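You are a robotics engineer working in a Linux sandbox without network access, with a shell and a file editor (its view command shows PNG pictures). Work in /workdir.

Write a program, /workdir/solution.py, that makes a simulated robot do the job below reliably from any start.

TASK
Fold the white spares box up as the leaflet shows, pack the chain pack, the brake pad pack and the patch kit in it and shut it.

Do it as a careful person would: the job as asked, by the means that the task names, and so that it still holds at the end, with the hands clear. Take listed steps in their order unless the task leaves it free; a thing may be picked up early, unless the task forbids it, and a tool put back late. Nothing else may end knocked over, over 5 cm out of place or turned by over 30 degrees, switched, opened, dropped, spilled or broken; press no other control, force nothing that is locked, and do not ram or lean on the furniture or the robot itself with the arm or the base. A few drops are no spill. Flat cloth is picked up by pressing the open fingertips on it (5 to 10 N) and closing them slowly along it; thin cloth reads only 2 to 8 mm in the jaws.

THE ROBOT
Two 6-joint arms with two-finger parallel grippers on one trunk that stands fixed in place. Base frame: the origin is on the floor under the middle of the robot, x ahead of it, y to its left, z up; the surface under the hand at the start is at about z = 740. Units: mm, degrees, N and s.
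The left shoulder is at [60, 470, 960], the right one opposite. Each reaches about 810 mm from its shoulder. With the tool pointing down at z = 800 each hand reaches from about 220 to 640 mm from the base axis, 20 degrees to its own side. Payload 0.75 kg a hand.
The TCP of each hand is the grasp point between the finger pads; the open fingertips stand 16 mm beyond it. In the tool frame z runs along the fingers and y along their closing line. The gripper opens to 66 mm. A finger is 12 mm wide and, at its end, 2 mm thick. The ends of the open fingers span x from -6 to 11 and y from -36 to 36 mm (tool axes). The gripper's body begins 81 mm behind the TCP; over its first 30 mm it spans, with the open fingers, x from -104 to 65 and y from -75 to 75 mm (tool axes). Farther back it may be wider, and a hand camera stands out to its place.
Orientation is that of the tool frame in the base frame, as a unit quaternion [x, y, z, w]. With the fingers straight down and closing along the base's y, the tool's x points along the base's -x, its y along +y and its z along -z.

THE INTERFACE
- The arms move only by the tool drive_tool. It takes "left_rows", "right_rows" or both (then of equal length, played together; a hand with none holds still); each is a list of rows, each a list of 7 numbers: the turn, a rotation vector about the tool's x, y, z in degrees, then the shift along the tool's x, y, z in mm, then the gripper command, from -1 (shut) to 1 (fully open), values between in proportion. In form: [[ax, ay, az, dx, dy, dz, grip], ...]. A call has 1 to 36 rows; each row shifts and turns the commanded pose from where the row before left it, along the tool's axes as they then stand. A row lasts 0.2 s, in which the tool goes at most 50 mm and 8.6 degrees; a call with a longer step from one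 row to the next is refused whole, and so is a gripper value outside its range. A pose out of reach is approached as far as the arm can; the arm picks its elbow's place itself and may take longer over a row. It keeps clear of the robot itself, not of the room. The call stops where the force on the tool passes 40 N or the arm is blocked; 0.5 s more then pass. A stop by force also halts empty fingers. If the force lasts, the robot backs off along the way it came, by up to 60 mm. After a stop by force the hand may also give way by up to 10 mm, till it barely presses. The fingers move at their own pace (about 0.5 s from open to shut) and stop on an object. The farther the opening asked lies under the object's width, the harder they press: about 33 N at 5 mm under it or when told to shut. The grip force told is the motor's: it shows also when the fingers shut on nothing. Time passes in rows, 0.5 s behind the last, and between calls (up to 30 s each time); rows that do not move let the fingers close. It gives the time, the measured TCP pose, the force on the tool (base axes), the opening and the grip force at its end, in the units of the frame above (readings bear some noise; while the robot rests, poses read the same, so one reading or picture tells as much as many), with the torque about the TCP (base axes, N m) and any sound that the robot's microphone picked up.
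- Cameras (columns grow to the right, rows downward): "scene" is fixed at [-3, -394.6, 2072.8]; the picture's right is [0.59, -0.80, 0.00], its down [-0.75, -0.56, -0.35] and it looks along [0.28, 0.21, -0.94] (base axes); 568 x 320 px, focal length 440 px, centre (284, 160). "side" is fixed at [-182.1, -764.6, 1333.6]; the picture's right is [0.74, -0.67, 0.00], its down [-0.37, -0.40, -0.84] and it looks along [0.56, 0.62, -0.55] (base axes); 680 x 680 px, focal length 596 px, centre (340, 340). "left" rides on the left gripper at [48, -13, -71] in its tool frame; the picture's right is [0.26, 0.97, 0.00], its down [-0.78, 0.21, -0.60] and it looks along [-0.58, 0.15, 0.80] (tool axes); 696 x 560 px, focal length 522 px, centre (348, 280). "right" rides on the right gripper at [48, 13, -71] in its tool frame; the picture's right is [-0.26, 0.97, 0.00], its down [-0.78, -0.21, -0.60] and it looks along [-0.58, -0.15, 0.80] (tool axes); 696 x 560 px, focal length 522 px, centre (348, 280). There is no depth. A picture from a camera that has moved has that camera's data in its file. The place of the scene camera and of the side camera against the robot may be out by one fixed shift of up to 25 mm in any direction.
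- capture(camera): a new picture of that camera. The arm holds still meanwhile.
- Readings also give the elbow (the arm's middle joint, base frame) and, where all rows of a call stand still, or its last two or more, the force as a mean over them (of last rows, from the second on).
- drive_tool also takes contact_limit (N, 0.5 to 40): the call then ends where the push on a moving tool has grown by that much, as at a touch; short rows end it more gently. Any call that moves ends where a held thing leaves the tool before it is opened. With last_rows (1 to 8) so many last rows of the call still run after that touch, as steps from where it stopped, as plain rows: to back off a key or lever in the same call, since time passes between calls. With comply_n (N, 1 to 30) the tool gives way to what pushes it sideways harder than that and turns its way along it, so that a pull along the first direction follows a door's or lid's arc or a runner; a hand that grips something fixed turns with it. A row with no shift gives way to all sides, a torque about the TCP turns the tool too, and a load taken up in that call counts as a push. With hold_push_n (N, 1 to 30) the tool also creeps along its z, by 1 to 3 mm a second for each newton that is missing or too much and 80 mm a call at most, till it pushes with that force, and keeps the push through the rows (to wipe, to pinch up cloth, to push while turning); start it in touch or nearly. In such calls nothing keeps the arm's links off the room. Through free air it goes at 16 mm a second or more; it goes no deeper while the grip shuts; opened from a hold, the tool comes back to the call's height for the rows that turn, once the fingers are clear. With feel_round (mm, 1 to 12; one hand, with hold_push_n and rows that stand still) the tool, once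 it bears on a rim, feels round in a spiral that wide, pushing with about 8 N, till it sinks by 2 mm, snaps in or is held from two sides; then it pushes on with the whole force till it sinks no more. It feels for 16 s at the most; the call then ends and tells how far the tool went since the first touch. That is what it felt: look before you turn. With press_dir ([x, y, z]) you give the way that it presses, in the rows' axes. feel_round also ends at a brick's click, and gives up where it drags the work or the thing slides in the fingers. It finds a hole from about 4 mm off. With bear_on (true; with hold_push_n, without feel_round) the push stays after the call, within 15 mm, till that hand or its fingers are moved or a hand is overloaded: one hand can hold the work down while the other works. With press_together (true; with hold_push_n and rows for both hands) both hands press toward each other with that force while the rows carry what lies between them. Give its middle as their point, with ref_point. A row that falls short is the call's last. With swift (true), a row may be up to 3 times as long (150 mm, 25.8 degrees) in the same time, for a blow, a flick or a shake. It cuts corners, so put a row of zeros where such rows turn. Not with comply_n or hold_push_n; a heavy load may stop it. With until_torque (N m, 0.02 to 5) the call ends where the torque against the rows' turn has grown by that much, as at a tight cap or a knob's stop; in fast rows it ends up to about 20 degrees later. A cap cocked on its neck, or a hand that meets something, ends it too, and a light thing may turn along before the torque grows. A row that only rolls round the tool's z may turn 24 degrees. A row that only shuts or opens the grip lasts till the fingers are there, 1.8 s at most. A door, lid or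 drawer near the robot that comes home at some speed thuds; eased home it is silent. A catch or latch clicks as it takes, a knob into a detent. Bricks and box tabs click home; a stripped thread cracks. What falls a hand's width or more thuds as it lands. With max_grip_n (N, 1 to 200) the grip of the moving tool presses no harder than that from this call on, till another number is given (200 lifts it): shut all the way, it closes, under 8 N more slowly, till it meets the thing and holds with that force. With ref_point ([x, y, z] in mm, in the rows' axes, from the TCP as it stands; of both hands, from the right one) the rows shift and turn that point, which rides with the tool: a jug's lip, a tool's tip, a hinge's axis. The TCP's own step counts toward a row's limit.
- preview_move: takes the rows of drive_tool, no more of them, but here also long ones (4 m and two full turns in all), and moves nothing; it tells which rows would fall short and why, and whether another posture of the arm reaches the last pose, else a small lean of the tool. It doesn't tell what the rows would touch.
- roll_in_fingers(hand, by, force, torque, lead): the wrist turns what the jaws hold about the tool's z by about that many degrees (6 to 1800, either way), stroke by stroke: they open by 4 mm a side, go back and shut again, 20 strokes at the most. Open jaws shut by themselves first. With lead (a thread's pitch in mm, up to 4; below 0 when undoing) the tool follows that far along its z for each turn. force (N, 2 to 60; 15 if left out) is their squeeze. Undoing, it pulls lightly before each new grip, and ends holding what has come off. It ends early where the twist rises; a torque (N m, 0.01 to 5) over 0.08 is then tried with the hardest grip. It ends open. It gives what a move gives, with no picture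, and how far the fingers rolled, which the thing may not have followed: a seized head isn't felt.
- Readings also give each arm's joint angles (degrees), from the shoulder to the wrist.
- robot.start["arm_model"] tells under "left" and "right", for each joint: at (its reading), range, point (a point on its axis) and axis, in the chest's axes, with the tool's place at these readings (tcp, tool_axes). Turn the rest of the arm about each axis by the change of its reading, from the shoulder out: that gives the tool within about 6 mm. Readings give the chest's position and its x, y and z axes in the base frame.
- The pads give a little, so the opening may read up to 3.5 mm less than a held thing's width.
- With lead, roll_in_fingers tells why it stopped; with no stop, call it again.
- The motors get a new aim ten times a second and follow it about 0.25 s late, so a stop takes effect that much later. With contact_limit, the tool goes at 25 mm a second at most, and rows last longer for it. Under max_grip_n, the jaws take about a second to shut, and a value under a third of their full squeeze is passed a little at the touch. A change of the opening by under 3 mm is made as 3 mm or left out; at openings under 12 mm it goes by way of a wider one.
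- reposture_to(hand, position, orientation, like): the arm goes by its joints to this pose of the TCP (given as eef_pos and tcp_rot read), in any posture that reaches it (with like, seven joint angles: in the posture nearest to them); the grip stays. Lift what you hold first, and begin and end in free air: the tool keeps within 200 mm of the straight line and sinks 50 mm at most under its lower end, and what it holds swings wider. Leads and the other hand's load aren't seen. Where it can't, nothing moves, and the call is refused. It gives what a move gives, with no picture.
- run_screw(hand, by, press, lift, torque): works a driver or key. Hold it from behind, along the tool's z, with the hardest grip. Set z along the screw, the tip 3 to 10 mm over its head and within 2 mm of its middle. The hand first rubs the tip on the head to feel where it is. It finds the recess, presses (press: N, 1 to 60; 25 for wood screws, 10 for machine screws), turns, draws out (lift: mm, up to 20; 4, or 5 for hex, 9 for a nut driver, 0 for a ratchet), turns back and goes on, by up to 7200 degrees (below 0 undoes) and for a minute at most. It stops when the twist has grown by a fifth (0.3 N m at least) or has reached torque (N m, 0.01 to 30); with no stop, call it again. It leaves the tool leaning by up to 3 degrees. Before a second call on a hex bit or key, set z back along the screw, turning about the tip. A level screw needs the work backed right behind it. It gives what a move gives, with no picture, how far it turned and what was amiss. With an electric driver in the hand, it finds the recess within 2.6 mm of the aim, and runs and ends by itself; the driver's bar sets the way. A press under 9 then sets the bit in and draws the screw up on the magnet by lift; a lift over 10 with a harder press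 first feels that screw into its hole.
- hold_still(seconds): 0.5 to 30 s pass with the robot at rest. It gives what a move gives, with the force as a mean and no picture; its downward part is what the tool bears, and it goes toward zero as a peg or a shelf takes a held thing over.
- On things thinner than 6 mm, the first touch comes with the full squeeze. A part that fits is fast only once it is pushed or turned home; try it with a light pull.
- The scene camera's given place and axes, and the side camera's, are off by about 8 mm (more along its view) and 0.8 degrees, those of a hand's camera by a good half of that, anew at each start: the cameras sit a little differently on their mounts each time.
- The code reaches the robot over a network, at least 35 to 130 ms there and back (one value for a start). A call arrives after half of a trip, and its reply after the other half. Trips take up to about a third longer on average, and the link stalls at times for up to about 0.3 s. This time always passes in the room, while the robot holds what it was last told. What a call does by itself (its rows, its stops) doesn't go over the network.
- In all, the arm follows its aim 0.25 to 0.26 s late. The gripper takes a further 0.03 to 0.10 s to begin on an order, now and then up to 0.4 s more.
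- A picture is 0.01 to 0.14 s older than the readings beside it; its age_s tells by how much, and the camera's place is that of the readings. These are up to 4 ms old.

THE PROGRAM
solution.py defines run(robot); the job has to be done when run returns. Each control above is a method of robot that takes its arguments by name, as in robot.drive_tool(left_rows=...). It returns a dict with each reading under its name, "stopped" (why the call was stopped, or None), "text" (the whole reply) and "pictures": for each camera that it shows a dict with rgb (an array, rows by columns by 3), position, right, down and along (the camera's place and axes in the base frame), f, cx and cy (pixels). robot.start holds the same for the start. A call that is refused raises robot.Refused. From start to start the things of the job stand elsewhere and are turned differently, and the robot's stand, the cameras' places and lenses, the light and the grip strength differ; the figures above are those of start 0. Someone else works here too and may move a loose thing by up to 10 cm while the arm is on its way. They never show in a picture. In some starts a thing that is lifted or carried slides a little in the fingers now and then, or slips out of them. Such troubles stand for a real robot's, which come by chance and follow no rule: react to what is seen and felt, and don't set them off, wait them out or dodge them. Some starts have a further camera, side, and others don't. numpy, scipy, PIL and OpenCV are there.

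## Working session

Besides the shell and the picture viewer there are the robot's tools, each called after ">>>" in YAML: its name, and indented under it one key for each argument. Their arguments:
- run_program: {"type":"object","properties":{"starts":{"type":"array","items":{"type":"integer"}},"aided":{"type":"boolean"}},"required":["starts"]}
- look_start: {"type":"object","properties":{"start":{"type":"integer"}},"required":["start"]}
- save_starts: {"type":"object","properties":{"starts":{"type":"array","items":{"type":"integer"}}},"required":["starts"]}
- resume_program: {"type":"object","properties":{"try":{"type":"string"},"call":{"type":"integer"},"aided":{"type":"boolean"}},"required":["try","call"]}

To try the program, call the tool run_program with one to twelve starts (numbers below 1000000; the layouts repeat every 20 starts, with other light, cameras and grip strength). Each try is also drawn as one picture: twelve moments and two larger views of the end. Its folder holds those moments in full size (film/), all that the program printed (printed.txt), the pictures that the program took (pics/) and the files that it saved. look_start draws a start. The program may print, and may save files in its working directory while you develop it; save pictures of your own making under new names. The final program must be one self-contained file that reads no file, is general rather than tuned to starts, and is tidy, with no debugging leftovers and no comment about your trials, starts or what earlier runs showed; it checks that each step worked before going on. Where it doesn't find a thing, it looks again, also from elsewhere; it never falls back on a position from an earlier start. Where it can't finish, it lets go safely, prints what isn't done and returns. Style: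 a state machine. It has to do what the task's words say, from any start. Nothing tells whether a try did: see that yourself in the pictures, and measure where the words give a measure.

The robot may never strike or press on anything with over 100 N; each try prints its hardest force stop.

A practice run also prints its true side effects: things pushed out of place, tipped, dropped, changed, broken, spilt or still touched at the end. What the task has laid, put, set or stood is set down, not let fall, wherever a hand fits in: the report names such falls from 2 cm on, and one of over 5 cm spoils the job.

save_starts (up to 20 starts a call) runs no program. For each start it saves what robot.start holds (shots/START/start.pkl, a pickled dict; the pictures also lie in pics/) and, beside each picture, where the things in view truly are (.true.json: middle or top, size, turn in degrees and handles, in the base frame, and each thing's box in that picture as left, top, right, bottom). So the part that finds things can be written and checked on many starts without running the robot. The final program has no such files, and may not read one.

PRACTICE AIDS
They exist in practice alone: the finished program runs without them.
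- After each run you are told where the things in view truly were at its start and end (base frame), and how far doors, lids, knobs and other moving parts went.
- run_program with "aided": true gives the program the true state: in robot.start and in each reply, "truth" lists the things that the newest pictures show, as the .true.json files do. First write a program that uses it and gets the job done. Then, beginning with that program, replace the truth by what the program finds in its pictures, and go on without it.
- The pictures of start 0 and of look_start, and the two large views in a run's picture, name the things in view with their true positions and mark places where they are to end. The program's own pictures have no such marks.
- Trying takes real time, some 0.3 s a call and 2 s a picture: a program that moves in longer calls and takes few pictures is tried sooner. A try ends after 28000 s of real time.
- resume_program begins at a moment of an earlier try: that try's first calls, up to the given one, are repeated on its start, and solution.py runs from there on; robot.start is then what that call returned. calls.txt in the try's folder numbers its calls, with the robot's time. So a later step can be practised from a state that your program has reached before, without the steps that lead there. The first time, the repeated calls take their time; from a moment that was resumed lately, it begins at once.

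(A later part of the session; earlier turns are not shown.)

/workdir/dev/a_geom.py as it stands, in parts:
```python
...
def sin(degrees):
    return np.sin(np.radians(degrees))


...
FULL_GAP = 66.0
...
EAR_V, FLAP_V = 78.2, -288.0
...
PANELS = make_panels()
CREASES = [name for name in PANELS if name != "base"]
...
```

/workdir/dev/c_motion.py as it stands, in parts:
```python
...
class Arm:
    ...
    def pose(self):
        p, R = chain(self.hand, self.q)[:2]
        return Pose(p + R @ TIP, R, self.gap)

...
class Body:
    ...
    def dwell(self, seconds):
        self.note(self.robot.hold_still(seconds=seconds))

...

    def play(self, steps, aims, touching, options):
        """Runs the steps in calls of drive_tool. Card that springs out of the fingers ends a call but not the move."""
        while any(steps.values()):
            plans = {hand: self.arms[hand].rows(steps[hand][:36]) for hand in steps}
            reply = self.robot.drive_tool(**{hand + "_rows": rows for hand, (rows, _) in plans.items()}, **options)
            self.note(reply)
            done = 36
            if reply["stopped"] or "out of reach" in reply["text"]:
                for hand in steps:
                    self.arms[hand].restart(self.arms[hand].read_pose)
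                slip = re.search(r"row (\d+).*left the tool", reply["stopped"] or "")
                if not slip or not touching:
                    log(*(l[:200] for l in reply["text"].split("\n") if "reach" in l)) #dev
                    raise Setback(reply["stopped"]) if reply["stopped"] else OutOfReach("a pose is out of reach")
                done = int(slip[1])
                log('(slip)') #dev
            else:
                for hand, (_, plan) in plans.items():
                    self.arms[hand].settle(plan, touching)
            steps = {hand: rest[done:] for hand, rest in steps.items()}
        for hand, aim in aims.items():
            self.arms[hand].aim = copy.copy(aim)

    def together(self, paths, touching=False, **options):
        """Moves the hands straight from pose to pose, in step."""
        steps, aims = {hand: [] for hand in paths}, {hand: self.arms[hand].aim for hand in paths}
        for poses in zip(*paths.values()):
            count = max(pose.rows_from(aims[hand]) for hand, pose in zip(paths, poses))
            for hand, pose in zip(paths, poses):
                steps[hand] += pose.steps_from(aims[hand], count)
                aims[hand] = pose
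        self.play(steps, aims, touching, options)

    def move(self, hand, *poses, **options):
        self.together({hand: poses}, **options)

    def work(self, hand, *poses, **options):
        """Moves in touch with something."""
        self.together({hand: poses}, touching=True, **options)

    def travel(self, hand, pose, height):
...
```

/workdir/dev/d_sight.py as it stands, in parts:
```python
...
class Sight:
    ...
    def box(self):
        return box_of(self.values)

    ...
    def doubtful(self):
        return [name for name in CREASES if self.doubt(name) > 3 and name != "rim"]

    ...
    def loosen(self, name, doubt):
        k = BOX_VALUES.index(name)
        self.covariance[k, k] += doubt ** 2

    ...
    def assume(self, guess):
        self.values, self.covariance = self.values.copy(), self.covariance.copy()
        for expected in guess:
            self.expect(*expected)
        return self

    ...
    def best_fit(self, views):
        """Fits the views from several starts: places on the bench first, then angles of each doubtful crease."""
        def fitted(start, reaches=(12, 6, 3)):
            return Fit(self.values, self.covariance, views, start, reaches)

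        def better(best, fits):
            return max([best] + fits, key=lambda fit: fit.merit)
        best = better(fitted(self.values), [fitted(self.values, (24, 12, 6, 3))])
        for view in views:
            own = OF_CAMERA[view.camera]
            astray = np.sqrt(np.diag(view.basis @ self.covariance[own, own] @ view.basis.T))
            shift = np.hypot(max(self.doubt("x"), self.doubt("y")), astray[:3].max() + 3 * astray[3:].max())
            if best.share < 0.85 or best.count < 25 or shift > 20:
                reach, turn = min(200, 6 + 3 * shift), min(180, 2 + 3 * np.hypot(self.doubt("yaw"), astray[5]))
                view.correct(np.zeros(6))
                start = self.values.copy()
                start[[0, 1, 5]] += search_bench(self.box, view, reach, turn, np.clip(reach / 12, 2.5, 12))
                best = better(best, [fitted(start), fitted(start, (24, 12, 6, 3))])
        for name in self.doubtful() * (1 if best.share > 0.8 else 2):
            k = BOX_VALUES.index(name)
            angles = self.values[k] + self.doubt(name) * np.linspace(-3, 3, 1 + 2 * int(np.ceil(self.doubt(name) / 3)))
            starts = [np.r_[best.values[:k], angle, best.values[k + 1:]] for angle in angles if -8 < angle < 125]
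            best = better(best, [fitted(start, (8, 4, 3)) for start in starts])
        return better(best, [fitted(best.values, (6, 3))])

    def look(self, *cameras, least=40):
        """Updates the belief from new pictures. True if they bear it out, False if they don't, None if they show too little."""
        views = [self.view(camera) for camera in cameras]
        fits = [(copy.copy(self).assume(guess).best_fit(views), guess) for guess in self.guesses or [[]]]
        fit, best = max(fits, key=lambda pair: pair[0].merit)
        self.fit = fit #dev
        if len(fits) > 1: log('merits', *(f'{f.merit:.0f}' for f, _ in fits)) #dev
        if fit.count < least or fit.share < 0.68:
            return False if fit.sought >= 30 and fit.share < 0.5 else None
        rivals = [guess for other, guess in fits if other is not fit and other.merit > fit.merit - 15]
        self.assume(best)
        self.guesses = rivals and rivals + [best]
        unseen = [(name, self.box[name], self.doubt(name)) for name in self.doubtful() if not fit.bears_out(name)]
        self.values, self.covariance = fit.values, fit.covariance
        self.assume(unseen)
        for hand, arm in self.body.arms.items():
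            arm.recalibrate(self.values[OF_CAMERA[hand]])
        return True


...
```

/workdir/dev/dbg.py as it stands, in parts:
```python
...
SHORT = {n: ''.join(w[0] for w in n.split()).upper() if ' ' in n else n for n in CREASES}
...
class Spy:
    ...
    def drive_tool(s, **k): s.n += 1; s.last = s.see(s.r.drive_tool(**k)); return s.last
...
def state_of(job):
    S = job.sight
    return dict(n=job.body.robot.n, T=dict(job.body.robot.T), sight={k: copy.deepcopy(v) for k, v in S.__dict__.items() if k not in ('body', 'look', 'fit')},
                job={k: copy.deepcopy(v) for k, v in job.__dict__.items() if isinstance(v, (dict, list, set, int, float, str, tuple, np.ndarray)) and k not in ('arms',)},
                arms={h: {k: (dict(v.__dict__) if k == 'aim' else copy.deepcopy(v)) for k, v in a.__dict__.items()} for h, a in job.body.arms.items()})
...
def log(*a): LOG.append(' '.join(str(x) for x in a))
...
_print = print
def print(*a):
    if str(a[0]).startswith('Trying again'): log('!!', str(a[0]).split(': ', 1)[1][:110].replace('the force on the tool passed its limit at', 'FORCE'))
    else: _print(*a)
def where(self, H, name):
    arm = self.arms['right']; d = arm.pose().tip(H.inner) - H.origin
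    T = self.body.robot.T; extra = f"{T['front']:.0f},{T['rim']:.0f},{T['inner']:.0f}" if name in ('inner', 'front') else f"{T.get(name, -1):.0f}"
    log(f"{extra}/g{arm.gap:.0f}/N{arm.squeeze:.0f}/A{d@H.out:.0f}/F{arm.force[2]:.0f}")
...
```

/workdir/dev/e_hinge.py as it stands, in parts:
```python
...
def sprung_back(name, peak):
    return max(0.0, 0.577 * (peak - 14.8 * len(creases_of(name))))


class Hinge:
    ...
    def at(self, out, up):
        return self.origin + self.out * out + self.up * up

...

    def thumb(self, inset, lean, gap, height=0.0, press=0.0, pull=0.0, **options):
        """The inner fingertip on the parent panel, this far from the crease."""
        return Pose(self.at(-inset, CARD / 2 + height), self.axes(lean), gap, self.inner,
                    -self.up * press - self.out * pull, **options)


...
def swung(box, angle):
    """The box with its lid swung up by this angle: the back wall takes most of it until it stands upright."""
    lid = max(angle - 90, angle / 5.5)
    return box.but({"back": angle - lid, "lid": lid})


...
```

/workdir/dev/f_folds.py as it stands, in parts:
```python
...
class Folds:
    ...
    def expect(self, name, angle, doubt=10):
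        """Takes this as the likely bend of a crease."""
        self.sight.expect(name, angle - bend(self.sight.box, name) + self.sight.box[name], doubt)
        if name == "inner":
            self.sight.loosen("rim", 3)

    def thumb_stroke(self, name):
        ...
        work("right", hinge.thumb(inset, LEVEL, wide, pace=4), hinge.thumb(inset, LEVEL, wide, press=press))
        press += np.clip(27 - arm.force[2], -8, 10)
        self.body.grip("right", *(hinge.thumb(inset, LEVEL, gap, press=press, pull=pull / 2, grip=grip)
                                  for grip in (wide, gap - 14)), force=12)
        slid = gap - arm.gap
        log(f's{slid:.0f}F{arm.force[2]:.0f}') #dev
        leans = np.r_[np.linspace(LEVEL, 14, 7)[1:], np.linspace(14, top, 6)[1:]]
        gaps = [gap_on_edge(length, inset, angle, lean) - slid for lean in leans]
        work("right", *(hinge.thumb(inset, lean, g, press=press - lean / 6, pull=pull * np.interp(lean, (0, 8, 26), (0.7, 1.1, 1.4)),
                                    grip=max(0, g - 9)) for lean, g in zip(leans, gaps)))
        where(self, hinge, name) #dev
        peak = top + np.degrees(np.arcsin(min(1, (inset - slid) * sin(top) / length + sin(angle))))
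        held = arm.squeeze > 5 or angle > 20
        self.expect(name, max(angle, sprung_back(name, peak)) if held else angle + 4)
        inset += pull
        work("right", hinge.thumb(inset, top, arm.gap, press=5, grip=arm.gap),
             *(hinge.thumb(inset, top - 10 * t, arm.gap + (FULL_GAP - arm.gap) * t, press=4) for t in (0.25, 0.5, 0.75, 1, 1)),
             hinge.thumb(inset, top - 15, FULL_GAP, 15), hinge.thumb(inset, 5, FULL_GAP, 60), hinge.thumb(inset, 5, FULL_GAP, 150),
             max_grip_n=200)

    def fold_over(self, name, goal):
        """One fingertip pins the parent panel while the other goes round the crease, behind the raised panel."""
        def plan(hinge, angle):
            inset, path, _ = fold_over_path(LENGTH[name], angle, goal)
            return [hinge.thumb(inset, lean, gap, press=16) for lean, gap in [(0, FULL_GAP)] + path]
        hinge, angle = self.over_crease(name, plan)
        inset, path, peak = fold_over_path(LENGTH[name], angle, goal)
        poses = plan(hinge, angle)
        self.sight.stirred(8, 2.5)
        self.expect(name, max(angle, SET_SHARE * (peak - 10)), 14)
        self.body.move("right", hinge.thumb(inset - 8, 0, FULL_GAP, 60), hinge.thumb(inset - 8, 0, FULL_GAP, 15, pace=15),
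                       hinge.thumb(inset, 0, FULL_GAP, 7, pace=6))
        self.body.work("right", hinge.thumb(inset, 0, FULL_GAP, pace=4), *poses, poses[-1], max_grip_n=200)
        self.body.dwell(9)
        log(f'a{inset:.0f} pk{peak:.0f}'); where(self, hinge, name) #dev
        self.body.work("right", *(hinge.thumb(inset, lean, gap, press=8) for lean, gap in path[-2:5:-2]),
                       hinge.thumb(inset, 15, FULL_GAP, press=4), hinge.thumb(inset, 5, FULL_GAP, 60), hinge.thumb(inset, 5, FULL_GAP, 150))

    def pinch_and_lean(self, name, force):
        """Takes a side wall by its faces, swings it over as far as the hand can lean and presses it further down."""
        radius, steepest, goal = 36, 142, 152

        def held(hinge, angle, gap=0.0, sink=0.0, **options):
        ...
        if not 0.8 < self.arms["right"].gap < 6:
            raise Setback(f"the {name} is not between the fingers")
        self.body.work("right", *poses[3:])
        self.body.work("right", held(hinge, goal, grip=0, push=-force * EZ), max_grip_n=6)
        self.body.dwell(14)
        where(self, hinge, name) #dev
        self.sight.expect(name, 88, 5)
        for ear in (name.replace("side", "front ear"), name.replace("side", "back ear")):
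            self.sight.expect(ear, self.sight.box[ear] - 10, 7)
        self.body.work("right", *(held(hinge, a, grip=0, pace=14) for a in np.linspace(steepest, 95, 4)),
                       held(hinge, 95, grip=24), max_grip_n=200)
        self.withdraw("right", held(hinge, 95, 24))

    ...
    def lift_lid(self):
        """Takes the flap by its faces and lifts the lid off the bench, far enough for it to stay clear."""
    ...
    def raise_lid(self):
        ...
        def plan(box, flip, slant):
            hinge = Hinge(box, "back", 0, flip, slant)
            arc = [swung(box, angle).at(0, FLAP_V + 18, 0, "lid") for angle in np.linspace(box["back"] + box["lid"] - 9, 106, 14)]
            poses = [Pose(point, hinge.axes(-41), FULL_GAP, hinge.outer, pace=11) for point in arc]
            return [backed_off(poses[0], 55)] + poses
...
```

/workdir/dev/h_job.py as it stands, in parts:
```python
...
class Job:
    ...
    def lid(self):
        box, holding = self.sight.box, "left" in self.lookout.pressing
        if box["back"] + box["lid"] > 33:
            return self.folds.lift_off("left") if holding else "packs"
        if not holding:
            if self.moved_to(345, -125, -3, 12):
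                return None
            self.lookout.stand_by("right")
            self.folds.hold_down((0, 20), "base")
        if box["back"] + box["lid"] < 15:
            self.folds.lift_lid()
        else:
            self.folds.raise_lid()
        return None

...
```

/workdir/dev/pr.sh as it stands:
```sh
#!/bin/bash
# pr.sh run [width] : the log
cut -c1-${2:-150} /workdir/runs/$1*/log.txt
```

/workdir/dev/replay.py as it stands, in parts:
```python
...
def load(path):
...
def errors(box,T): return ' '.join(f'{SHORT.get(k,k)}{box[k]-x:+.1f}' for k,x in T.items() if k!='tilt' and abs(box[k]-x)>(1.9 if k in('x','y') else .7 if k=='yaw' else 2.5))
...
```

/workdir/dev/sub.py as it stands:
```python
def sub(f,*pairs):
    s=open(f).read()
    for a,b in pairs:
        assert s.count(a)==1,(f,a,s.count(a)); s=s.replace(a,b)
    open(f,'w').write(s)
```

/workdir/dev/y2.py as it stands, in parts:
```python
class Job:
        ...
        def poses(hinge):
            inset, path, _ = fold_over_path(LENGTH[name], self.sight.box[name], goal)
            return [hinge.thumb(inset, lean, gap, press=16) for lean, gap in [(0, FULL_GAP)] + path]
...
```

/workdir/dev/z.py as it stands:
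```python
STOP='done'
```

View /tmp/m.png

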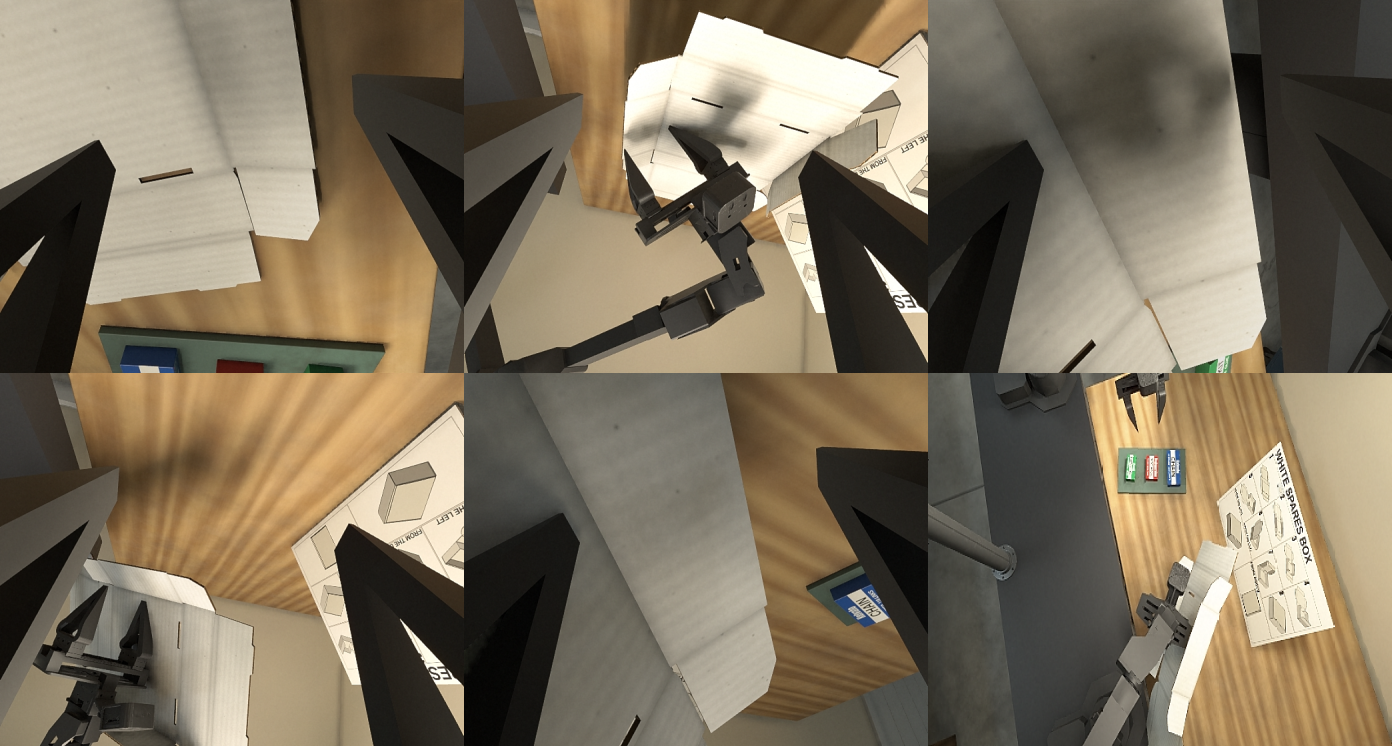

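```bash
cd /workdir/dev; cat > /tmp/t.py <<'E'
import sys; sys.path.insert(0,'/workdir/dev')
from replay import *
import glob
def go(p, mods):
    S,d=load(p)
    for m in mods: m(S)
    before=errors(S.box,d['T']); ok=S.look(*d['pics'],**d['kw']); f=S.fit
    print(p[-12:],list(d['pics']),ok,f.count,round(f.share,2),round(f.merit),'| before',before,'| after',errors(S.box,d['T']), S.doubtful())
R='098_start3/look_%03d.pkl'
for n in (74,):
    go(R%n,[])
    go(R%n,[lambda S:(S.expect('far front ear',-14,10),S.expect('far back ear',-14,10))])
for n in (191,237,267):
    go(R%n,[])
    go(R%n,[lambda S:(S.loosen('far side',8),S.loosen('far back ear',12))])
E
python3 /tmp/t.py; cat b_vision.py | sed -n 95,311p
```

```text
look_074.pkl ['left', 'right'] True 333 0.93 321 | before x-2.0 yaw-0.9 FS-5.9 FFE+23.0 FBE+23.2 | after y-2.2 FFE+23.0 FBE+23.2 ['far front ear', 'far back ear']
look_074.pkl ['left', 'right'] True 387 0.99 388 | before x-2.0 yaw-0.9 FS-5.9 FFE+19.0 FBE+19.2 | after y-2.3 FBE+19.2 ['far back ear']
look_191.pkl ['left', 'right'] True 249 0.79 208 | before x-2.1 y-6.2 FS+10.2 FBE+14.6 | after x-2.2 y-2.7 FS+9.7 FBE+14.6 ['far back ear']
look_191.pkl ['left', 'right'] True 339 0.92 334 | before x-2.1 y-6.2 FS+10.2 FBE+14.6 | after x-2.1 y-2.8 FBE+14.6 ['far back ear']
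look_237.pkl ['left', 'right'] True 235 0.8 200 | before y-5.0 yaw+0.8 FS+13.7 FBE+11.1 | after x-2.3 FS+13.6 FBE+11.1 ['far back ear']
look_237.pkl ['left', 'right'] True 357 0.97 364 | before y-5.0 yaw+0.8 FS+13.7 FBE+11.1 | after x-2.1 y-2.3 []
look_267.pkl ['left', 'right'] True 219 0.8 185 | before x-2.9 yaw-1.2 FS+13.6 FBE+11.0 | after x-3.1 y-1.9 FS+13.2 FBE+11.0 ['far back ear']
look_267.pkl ['left', 'right'] True 340 0.93 334 | before x-2.9 yaw-1.2 FS+13.6 FBE+11.0 | after x-2.5 y-2.9 []
        offsets, strength = edge_peaks(bright, pixels, normals, reach, np.ones(len(points)))
        found = pixels + normals * offsets[:, :1]
        for _ in range(4):
            miss = ((found - view.project(points)) * normals).sum(1)
            weight = (strength[:, 0] > 0.02) / (1 + (4 * miss / reach) ** 2) ** 2 / 0.4 ** 2
            J = view_jacobian(view, points, pixel_gradient(view, points, normals))
            H = J.T @ (J * weight[:, None]) + np.diag(view.doubt ** -2)
            view.correct(view.error + np.linalg.solve(H, J.T @ (weight * miss) - view.error / view.doubt ** 2))
    return (view.R, view.position), np.mean((abs(miss) < 1.2) & (strength[:, 0] > 0.02))


def pixel_gradient(view, points, normals):
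    """How far each point's picture moves along its normal when the point moves."""
    c = (points - view.position) @ view.R
    inward = -(normals * c[:, :2]).sum(1) / c[:, 2]
    return np.column_stack([normals, inward]) * (view.f / c[:, 2:]) @ view.R.T


def view_jacobian(view, points, gradient):
    return -np.hstack([gradient, np.radians(np.cross(points - view.pivot, gradient))])


# ---------------------------------------------------------------- fitting the box to pictures

def make_edge_points():
    """Points along the panels' outlines: panel, flat place, outward direction and the crease they lie on, if any."""
    rows = []
    for index, (name, (_, _, _, outline)) in enumerate(PANELS.items()):
        creases = [c for c in CREASES if c == name or PANELS[c][0] == name]
        for loop in [outline] + (SLOTS if name == "base" else []):
            for a, b in zip(loop, np.roll(loop, -1, 0)):
                length, along = np.linalg.norm(b - a), unit(b - a)
                on = [c for c in creases if max(abs(np.cross(vec(*p, CARD / 2) - PANELS[c][1], PANELS[c][2])[2])
                                                for p in (a, b)) < 0.1]
                if length > 8:
                    for t in np.linspace(3, length - 3, max(2, int(length / 5))):
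                        rows.append((index, *(a + along * t), along[1], -along[0], CREASES.index(on[0]) if on else -1))
    rows = np.array(rows)
    flat = np.column_stack([rows[:, 1:3], np.full(len(rows), CARD / 2)])
    return rows[:, 0].astype(int), flat, np.column_stack([rows[:, 3:5], np.zeros(len(rows))]), rows[:, 5].astype(int)


EDGE_PANEL, EDGE_FLAT, EDGE_OUT, EDGE_CREASE = make_edge_points()


def carries(crease, panel):
    return panel is not None and (panel == crease or carries(crease, PANELS[panel][0]))


CARRIED = {crease: np.array([carries(crease, panel) for panel in PANELS]) for crease in CREASES}


def inside(outline, points):
    a, b = outline, np.roll(outline, -1, 0)
    x, y = points[:, :1], points[:, 1:2]
    crosses = (a[:, 1] > y) != (b[:, 1] > y)
    return (crosses & (x < a[:, 0] + (y - a[:, 1]) * (b[:, 0] - a[:, 0]) / (b[:, 1] - a[:, 1] + 1e-9))).sum(1) % 2 == 1


def first_hit(box, eye, targets):
    """For each ray from the eye through a target: how far beyond the target it meets card, and which panel."""
    distance = np.linalg.norm(targets - eye, axis=1)
    rays = (targets - eye) / distance[:, None]
    nearest, which = np.full(len(targets), np.inf), np.full(len(targets), -1)
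    for index, (name, (R, t)) in enumerate(box.placed.items()):
        start, local = (eye - t) @ R, rays @ R
        outline = PANELS[name][3]
        for w in (0, CARD):
            length = (w - start[2]) / np.where(abs(local[:, 2]) < 1e-6, 1e-6, local[:, 2])
            spot = start[:2] + local[:, :2] * length[:, None]
            hit = (length > 0) & (length < nearest) & (spot > outline.min(0)).all(1) & (spot < outline.max(0)).all(1)
            hit[hit] = inside(outline, spot[hit])
            if name == "base":
                hit[hit] = ~(inside(SLOTS[0], spot[hit]) | inside(SLOTS[1], spot[hit]))
            nearest[hit], which[hit] = length[hit], index
    return nearest - distance, which


def place(box, panels, flat):
    R, t = (np.array(a)[panels] for a in zip(*box.placed.values()))
    return np.einsum("nij,nj->ni", R, flat) + t


class Edges:
    """The outlines of the box's faces, and the ridges of its folds, that a view should show."""

    def __init__(self, box, view, everywhere=False):
        panel, flat, out, crease = EDGE_PANEL, EDGE_FLAT, EDGE_OUT, EDGE_CREASE
        middle = place(box, panel, flat)
        outward = place(box, panel, flat + out) - middle
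        up = place(box, panel, flat + EZ) - middle
        to_eye = unit(view.position - middle)
        facing = (up * to_eye).sum(1)
        fold = (crease >= 0) & (facing < 0) & (vec(*(box[name] for name in CREASES))[crease] > 25)
        flat = flat + EZ * (np.sign(facing) * CARD / 2)[:, None] + out * fold[:, None]
        points = place(box, panel, flat)
        pixels = view.project(points)
        keep = (abs(facing) > 0.06) & ((points - view.position) @ view.R[:, 2] > 20) & (fold | (crease < 0))
        keep &= everywhere | view.shows(pixels)
        panel, flat, fold, points, pixels, outward, up, to_eye = (
            a[keep] for a in (panel, flat, fold, points, pixels, outward, up, to_eye))
        normals = unit((view.project(points + np.cross(up, outward)) - pixels)[:, ::-1] * (-1, 1))
        normals *= np.sign(((view.project(points + outward) - pixels) * normals).sum(1))[:, None]
        clear = first_hit(box, view.position, points - 0.6 * outward)[0] > -1.0
        across = unit(outward - to_eye * (outward * to_eye).sum(1)[:, None])
        beyond, behind = first_hit(box, view.position, points + 1.2 * across)
        cut_face = (outward * to_eye).sum(1) > 0.3
        clear &= beyond > -2.0
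        clear &= (behind < 0) | (behind == panel) | (beyond > 4) | cut_face
        self.polarity = np.where((behind < 0) | (cut_face & ~fold), -1, 0)[clear]
        self.panel, self.flat, self.points, self.outward, self.pixels, self.normals = (
            a[clear] for a in (panel, flat, points, across, pixels, normals))


def box_jacobian(box, panels, points, gradient):
    columns = [gradient, np.radians(np.cross(points - box.origin, gradient))]
    for name in CREASES:
        point, axis = box.crease(name)
        columns.append(np.radians((np.cross(axis, points - point) * gradient).sum(1)) * CARRIED[name][panels])
    return np.column_stack(columns)


def search_bench(box, view, reach, turn, step):
    """The place on the bench, within this reach and turn, where the box's outline fits the picture best."""
    edges = Edges(box, view, everywhere=True)
    chosen = np.flatnonzero(edges.polarity)
    chosen = chosen[::max(1, len(chosen) // 120)]
    points, outward = edges.points[chosen] - box.origin, edges.outward[chosen]
    depth = max(100.0, (box.origin - view.position) @ view.R[:, 2])
    blurred = cv2.GaussianBlur(view.card, (0, 0), max(0.8, 0.45 * step * view.f / depth))
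    blurred[view.hidden > 0] = np.nan
    offsets = np.arange(-(reach // step), reach // step + 1) * step
    shifts = cuboid(offsets, offsets, (0,))
    best = (-np.inf, None)
    turn_step = step / 3.5
    for angle in np.arange(-(turn // turn_step), turn // turn_step + 1) * turn_step:
        R = rot(EZ, angle)
        within, without = (sample(blurred, view.project(box.origin + (points + side * outward) @ R.T + shifts[:, None]), 0)
                           for side in (-step, step))
        scores = np.nan_to_num(np.tanh(4 * (within - without)) - 0.25).sum(1)
        if scores.max() > best[0]:
            best = (scores.max(), vec(*shifts[scores.argmax(), :2], angle))
    return best[1]


BOX_VALUES = Box.POSE + CREASES
CAMERAS = HANDS + ("scene", "side")
OF_CAMERA = {name: slice(len(BOX_VALUES) + 6 * k, len(BOX_VALUES) + 6 * k + 6) for k, name in enumerate(CAMERAS)}


def box_of(values):
    return Box(**dict(zip(BOX_VALUES, values)))


class Fit:
    """Refines a belief (the box's values and the cameras' errors, with their covariance) on the edges in some views.

    Each view has a `camera`, and a `basis` that turns a change of that camera's six values into one of its pose.
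    """

    def __init__(self, values, covariance, views, start, reaches):
        self.prior, self.views, count = values, views, len(values)
        stiffness = np.diag(np.concatenate([np.zeros(count)] + [view.doubt ** -2.0 for view in views]))
        stiffness[:count, :count] = np.linalg.inv(covariance)
        x = self.apply(np.r_[start - values, np.zeros(6 * len(views))])
        for reach in reaches:
            found = [self.candidates(view, reach) for view in views]
            for scale in reach * vec(0.6, 0.4, 0.27, 0.2):
                terms = [self.terms(k, *found[k], scale) for k in range(len(views))]
                J, miss, weight, self.hit = (np.concatenate(parts) for parts in zip(*terms))
                H = stiffness + J.T @ (J * weight[:, None])
                x = self.apply(x + np.linalg.solve(H, J.T @ (weight * miss) - stiffness @ x))
        self.covariance = np.linalg.inv(H)[:count, :count]
        self.edges = [edges for edges, _, _ in found] #dev
        self.panel = np.concatenate([edges.panel for edges, _, _ in found])
        self.outline = np.concatenate([edges.polarity != 0 for edges, _, _ in found])
        self.count, self.sought = int((self.hit & self.outline).sum()), int(self.outline.sum())
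        self.share = self.count / max(1, self.sought)
        self.surprise = x @ stiffness @ x
        self.merit = self.count - 0.7 * (self.sought - self.count) + (self.hit - 0.5)[~self.outline].sum() - self.surprise / 2

    def apply(self, x):
        count = len(self.prior)
        self.values = self.prior + x[:count]
        self.box = box_of(self.values)
        for view, own in zip(self.views, x[count:].reshape(-1, 6)):
            view.correct(view.basis @ x[OF_CAMERA[view.camera]] + own)
        return x

    def candidates(self, view, reach):
        edges = Edges(self.box, view)
        offsets, strength = (np.where(edges.polarity[:, None], *pair) for pair in zip(*(
            edge_peaks(image, edges.pixels, edges.normals, reach, edges.polarity) for image in (view.card, view.light))))
        ends = edges.pixels[:, None] + edges.normals[:, None] * offsets[..., None]
        return edges, offsets, np.where(view.shows(ends), np.clip((strength - 0.006) / 0.03, 0, 1), 0)

    def terms(self, k, edges, offsets, strength, scale):
        """For each edge point of a view: how it moves with the values, its miss, its weight, and whether it was found."""
        view, count = self.views[k], len(self.prior)
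        points = place(self.box, edges.panel, edges.flat)
        slack = 0.4 * view.f / np.linalg.norm(points - view.position, axis=1)
        misses = offsets - ((view.project(points) - edges.pixels) * edges.normals).sum(1)[:, None]
        spread = np.hypot(scale, slack)
        weights = strength / (1 + (misses / spread[:, None]) ** 2) ** 2
        best = weights.argmax(1)[:, None]
        miss, weight, seen = (np.take_along_axis(a, best, 1)[:, 0] for a in (misses, weights, strength))
        gradient = pixel_gradient(view, points, edges.normals)
        J = np.zeros((len(points), count + 6 * len(self.views)))
        J[:, :len(BOX_VALUES)] = box_jacobian(self.box, edges.panel, points, gradient)
        J[:, count + 6 * k:count + 6 * k + 6] = by_view = view_jacobian(view, points, gradient)
        J[:, OF_CAMERA[view.camera]] = by_view @ view.basis
        return J, miss, weight / (2 * spread) ** 2, (abs(miss) < 1.0 + 1.5 * slack) & (seen > 0.1)

    def bears_out(self, crease):
        """Whether the edges of what hangs on this crease were found."""
        own = CARRIED[crease][self.panel]
        return self.hit[own].sum() >= max(6, 0.6 * (own & self.outline).sum())
```

```bash
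cd /workdir/dev; cat > /tmp/e.py <<'E'
from sub import sub
sub('b_vision.py',
('''        return self.hit[own].sum() >= max(6, 0.6 * (own & self.outline).sum())''',
'''        return self.hit[own].sum() >= max(6, 0.6 * (own & self.outline).sum())

    def belies(self, crease):
        """Whether the outline of this crease's own panel should show, and doesn't."""
        own = (self.panel == list(PANELS).index(crease)) & self.outline
        return own.sum() >= 10 and self.hit[own].mean() < 0.45'''))
sub('d_sight.py',
('''            starts = [np.r_[best.values[:k], angle, best.values[k + 1:]] for angle in angles if -8 < angle < 125]
''','''            lowest = -45 if name.endswith("ear") else -8
            starts = [np.r_[best.values[:k], angle, best.values[k + 1:]] for angle in angles if lowest < angle < 125]
'''),
('''        self.fit = fit #dev
''','''        belied = [(name, fit.box[name], 9) for name in CREASES if name != "rim" and fit.belies(name)]
        self.healed = None; self.belied = belied #dev
        if belied and fit.share > 0.5:
            freer = copy.copy(self).assume(best + belied).best_fit(views)
            self.healed = (fit, freer) #dev
            if freer.count > fit.count + 20 and freer.merit > fit.merit + 30:
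                log('HEAL', *(SHORT.get(b[0], b[0]) for b in belied)) #dev
                fit, best = freer, best + belied
        self.fit = fit #dev
'''),
('''        rivals = [guess for other, guess in fits if other is not fit and other.merit > fit.merit - 15]
''','''        rivals = [guess for other, guess in fits if other is not fit and other.merit > fit.merit - 15]
'''))
sub('dbg.py',("not in ('body', 'look', 'fit')","not in ('body', 'look', 'fit', 'healed', 'belied')"))
sub('c_motion.py',
('''    def play(self, steps, aims, touching, options):
        """Runs the steps in calls of drive_tool. Card that springs out of the fingers ends a call but not the move."""
''','''    def play(self, steps, aims, touching, harmless, options):
        """Runs the steps in calls of drive_tool. A stop that reads as `harmless` ends a call but not the move."""
'''),
('''                slip = re.search(r"row (\\d+).*left the tool", reply["stopped"] or "")
                if not slip or not touching:
''','''                pause = re.search(rf"row (\\d+).*({harmless})", reply["stopped"] or "")
                if not pause or not touching:
'''),
('''                done = int(slip[1])
                log('(slip)') #dev
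''','''                done = int(pause[1])
                log(f'({pause[2]})') #dev
'''),
('''    def together(self, paths, touching=False, **options):''','''    def together(self, paths, touching=False, harmless="left the tool", **options):'''),
('''        self.play(steps, aims, touching, options)''','''        self.play(steps, aims, touching, harmless, options)'''),
('''        """Moves in touch with something."""
        self.together({hand: poses}, touching=True, **options)
''','''        """Moves in touch with card, which may spring out of the fingers meanwhile."""
        self.together({hand: poses}, touching=True, **options)

    def leave(self, hand, *poses, **options):
        """Moves out of touch. The joints' friction may set off a stop by force on the way, and the move goes on after it."""
        self.work(hand, *poses, harmless="left the tool|force", **options)
'''))
sub('e_hinge.py',
('''    def thumb(self, inset''','''    def lean_of(self, pose):
        return np.degrees(np.arctan2(pose.R[:, 2] @ self.out, -pose.R[:, 2] @ self.up))

    def thumb(self, inset'''))
sub('f_folds.py',
('''        work("right", *(hinge.thumb(inset, lean, g, press=press - lean / 6, pull=pull * np.interp(lean, (0, 8, 26), (0.7, 1.1, 1.4)),
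                                    grip=max(0, g - 9)) for lean, g in zip(leans, gaps)))
        where(self, hinge, name) #dev
        peak = top + np.degrees(np.arcsin(min(1, (inset - slid) * sin(top) / length + sin(angle))))
        held = arm.squeeze > 5 or angle > 20
        self.expect(name, max(angle, sprung_back(name, peak)) if held else angle + 4)
        inset += pull
        work("right", hinge.thumb(inset, top, arm.gap, press=5, grip=arm.gap),
             *(hinge.thumb(inset, top - 10 * t, arm.gap + (FULL_GAP - arm.gap) * t, press=4) for t in (0.25, 0.5, 0.75, 1, 1)),
             hinge.thumb(inset, top - 15, FULL_GAP, 15), hinge.thumb(inset, 5, FULL_GAP, 60), hinge.thumb(inset, 5, FULL_GAP, 150),
             max_grip_n=200)
''','''        try:
            work("right", *(hinge.thumb(inset, lean, g, press=press - lean / 6, pull=pull * np.interp(lean, (0, 8, 26), (0.7, 1.1, 1.4)),
                                        grip=max(0, g - 9)) for lean, g in zip(leans, gaps)))
            where(self, hinge, name) #dev
        finally:
            top = max(0, hinge.lean_of(arm.aim))
            peak = top + np.degrees(np.arcsin(min(1, (inset - slid) * sin(top) / length + sin(angle))))
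            held = arm.squeeze > 5 or angle > 20
            self.expect(name, max(angle, sprung_back(name, peak)) if held else angle + 4)
            inset += pull
            self.body.leave("right", hinge.thumb(inset, top, arm.gap, press=5, grip=arm.gap),
                            *(hinge.thumb(inset, top * (1 - 0.23 * t), arm.gap + (FULL_GAP - arm.gap) * t, press=4)
                              for t in (0.25, 0.5, 0.75, 1, 1)), hinge.thumb(inset, 0.66 * top, FULL_GAP, 15),
                            hinge.thumb(inset, 5, FULL_GAP, 60), hinge.thumb(inset, 5, FULL_GAP, 150), max_grip_n=200)
'''),
('''        self.body.work("right", hinge.thumb(inset, 0, FULL_GAP, pace=4), *poses, poses[-1], max_grip_n=200)
        self.body.dwell(9)
        log(f'a{inset:.0f} pk{peak:.0f}'); where(self, hinge, name) #dev
        self.body.work("right", *(hinge.thumb(inset, lean, gap, press=8) for lean, gap in path[-2:5:-2]),
                       hinge.thumb(inset, 15, FULL_GAP, press=4), hinge.thumb(inset, 5, FULL_GAP, 60), hinge.thumb(inset, 5, FULL_GAP, 150))
''','''        try:
            self.body.work("right", hinge.thumb(inset, 0, FULL_GAP, pace=4), *poses, poses[-1], max_grip_n=200)
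            self.body.dwell(9)
            log(f'a{inset:.0f} pk{peak:.0f}'); where(self, hinge, name) #dev
        finally:
            hand = self.arms["right"].aim
            self.body.leave("right", *(hinge.thumb(inset, lean, gap, press=8) for lean, gap in path[-2:5:-2] if gap > hand.gap - 3),
                            hinge.thumb(inset, min(15, hinge.lean_of(hand)), FULL_GAP, press=4),
                            hinge.thumb(inset, 5, FULL_GAP, 60), hinge.thumb(inset, 5, FULL_GAP, 150))
'''),
('''            self.sight.expect(ear, self.sight.box[ear] - 10, 7)''','''            self.sight.expect(ear, self.sight.box[ear] - 13, 10)'''),
('''            arc = [swung(box, angle).at(0, FLAP_V + 18, 0, "lid") for angle in np.linspace(box["back"] + box["lid"] - 9, 106, 14)]''',
'''            first = max(0, box["back"] + box["lid"] - 9)
            arc = [swung(box, angle).at(0, FLAP_V + 18, 0, "lid") for angle in np.linspace(first, 106, 14)]'''),
)
sub('h_job.py',
('''        if box["back"] + box["lid"] < 15:
            self.folds.lift_lid()
''','''        if box["back"] + box["lid"] < 15 - 6 * self.tries["lid"] or box["back"] + box["lid"] < 3:
            self.folds.lift_lid()
            self.tries["lid"] += 1
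'''))
E
PYTHONPATH=. python3 /tmp/e.py
cat > heal.py <<'E'
import sys; sys.path.insert(0,'/workdir/dev')
from replay import *
from multiprocessing import Pool
def one(p):
    try:
        S,d=load(p)
        if d['state']['n']<22: return None
        t=time.time(); ok=S.look(*d['pics'],**d['kw'])
        if not S.healed: return ''
        a,b=S.healed
        return f"{p[14:-4]} {'*' if S.fit is b else ' '} {[SHORT.get(x[0],x[0]) for x in S.belied]} n{a.count}>{b.count} m{a.merit:.0f}>{b.merit:.0f} | {errors(a.box,d['T'])} | {errors(b.box,d['T'])}"
    except Exception as e: return f'{p} ERR {e!r}'
if __name__=='__main__':
    ps=sorted(sum((glob.glob(f'/workdir/runs/{r}*/look_???.pkl') for r in sys.argv[1:]),[]))
    with Pool(2) as P:
        for r in P.imap(one,ps,4):
            if r is not None: _print(r,flush=True)
E
OMP_NUM_THREADS=1 nohup python3 heal.py 098 089 > /tmp/heal.txt 2>&1 &
echo "STOP='shut'" > z.py; ./build.sh z.py 098_start19/ck_lid.pkl
```

```text
resume at call 530
```

>>> resume_program:
  try: "098_start19"
  call: 530
  aided: true

```text
start 19: the program ran to its end; ended at 1565 s after 91 calls; force stops 2, the hardest at 48 N; side effects: none; picture: runs/099_start19/film.png
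truly, at the start (base frame, mm): white spares box middle [366.0, -224.0, 741.0], turned -180.0 degrees; chain pack middle [461.0, 97.0, 759.0], turned -106.0 degrees; white spares box inside top [366.0, -225.0, 743.0], turned -180.0 degrees; brake pad pack middle [377.0, 123.0, 758.0], turned -110.0 degrees; patch kit middle [296.0, 149.0, 758.0], turned -113.0 degrees; white spares box right front ear middle [243.0, -116.0, 741.0], turned to -0.0 degrees (shut 90.0, open 0.0); spares board middle [377.0, 123.0, 744.0], turned -108.0 degrees; white spares box front wall middle [366.0, -115.0, 741.0], turned to -0.0 degrees (shut 90.0, open 0.0); white spares box right side middle [243.0, -224.0, 741.0], turned to 0.0 degrees (shut 90.0, open 0.0); white spares box wall top middle [366.0, -85.0, 741.0], turned to -0.0 degrees (shut 90.0, open 0.0); white spares box inner wall middle [365.0, -56.0, 741.0], turned to -0.0 degrees (shut 90.0, open 0.0); white spares box right back ear middle [243.0, -331.0, 741.0], turned to 0.0 degrees (shut 90.0, open 0.0); white spares box left front ear middle [489.0, -116.0, 741.0], turned to -0.0 degrees (shut 90.0, open 0.0); white spares box back wall middle [366.0, -332.0, 741.0], turned to -0.0 degrees (shut 90.0, open 0.0); white spares box left side middle [489.0, -223.0, 741.0], turned to 0.0 degrees (shut 90.0, open 0.0); white spares box left back ear middle [489.0, -331.0, 741.0], turned to 0.0 degrees (shut 90.0, open 0.0)
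truly, at the end (base frame, mm): white spares box middle [353.0, -118.0, 741.0], turned 178.0 degrees; chain pack middle [406.0, -123.0, 753.0], turned -94.0 degrees; white spares box inside top [353.0, -119.0, 743.0], turned 178.0 degrees; brake pad pack middle [293.0, -109.0, 752.0], turned -90.0 degrees; patch kit middle [348.0, -106.0, 752.0], turned -92.0 degrees; white spares box lid flap middle [346.0, -354.0, 891.0], turned to 70.0 degrees (shut 90.0, open 0.0); white spares box right lid wing middle [258.0, -288.0, 840.0], turned to 94.8 degrees (shut 90.0, open 0.0); white spares box lid middle [348.0, -301.0, 822.0], turned to -0.4 degrees (shut 90.0, open 0.0); white spares box left lid wing middle [437.0, -293.0, 840.0], turned to 96.5 degrees (shut 90.0, open 0.0); white spares box back wall middle [350.0, -220.0, 758.0], turned to 38.7 degrees (shut 90.0, open 0.0); white spares box right back ear middle [283.0, -193.0, 768.0], turned to 92.7 degrees (shut 90.0, open 0.0); spares board middle [377.0, 123.0, 744.0], turned -108.0 degrees; white spares box left back ear middle [418.0, -197.0, 768.0], turned to 92.0 degrees (shut 90.0, open 0.0); white spares box wall top middle [355.0, -39.0, 795.0], turned to 83.4 degrees (shut 90.0, open 0.0); white spares box right side middle [256.0, -115.0, 768.0], turned to 89.4 degrees (shut 90.0, open 0.0); white spares box right front ear middle [287.0, -37.0, 768.0], turned to 89.6 degrees (shut 90.0, open 0.0)
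truly, parts that move: white spares box right front ear turns from 90 (shut) to 0 (open) degrees: -0 at the start, -30 to 154 on the way, 89.6 at the end; white spares box front wall turns from 90 (shut) to 0 (open) degrees: -0 at the start, -1.4 to 90.5 on the way, 89.5 at the end; white spares box right side turns from 90 (shut) to 0 (open) degrees: 0 at the start, 0 to 148.8 on the way, 89.4 at the end; white spares box wall top turns from 90 (shut) to 0 (open) degrees: -0 at the start, -0.1 to 135.8 on the way, 83.4 at the end; white spares box inner wall turns from 90 (shut) to 0 (open) degrees: -0 at the start, -0 to 108.5 on the way, 95.8 at the end; white spares box right back ear turns from 90 (shut) to 0 (open) degrees: 0 at the start, -30.4 to 158.2 on the way, 92.7 at the end; white spares box left front ear turns from 90 (shut) to 0 (open) degrees: -0 at the start, -36.8 to 150.2 on the way, 89.6 at the end; white spares box back wall turns from 90 (shut) to 0 (open) degrees: -0 at the start, -74.4 to 90.5 on the way, 38.7 at the end
The box is folded, packed and shut.
```

```bash
cd /workdir/dev; ./pr.sh 099_start19 200; grep -v '^$' /tmp/heal.txt | cut -c1-170 | head -50; wc -l /tmp/heal.txt
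```

```text
536 carry  > x=354 yaw=-2 |
554 lift_  > back=8 
563 raise  > back=40 flap=70  90,14,75/y-122 [-3. -1.]
565  > y=-117 |
== packs @569 t=1479
== shut @619 t=1554 chl0.95 [-1. -3.  0.] 0 chl0.80 [-0. -1.  0.] 0 err [-0.2  2.  -1.5] g51.7 chr1.02 [-2. -2.  0.] -0 brl1.31 [-1. -3.  0.] 0 brl1.21 [ 0. -1.  0.] 1 err [ 2.1 -1.9  0.8] g46.9 brr1.
== done @619 t=1554
x=353 y=-118 yaw=-2 NFE=90 front=90 NS=89 rim=83 inner=96 NBE=93 FFE=90 back=39 FS=90 FBE=92 NW=95 flap=70 FW=96
Traceback (most recent call last):
  File "/workdir/dev/heal.py", line 17, in <module>
    if r is not None: _print(r,flush=True)
                      ^^^^^^
NameError: name '_print' is not defined. Did you mean: 'print'?
5 /tmp/heal.txt
```

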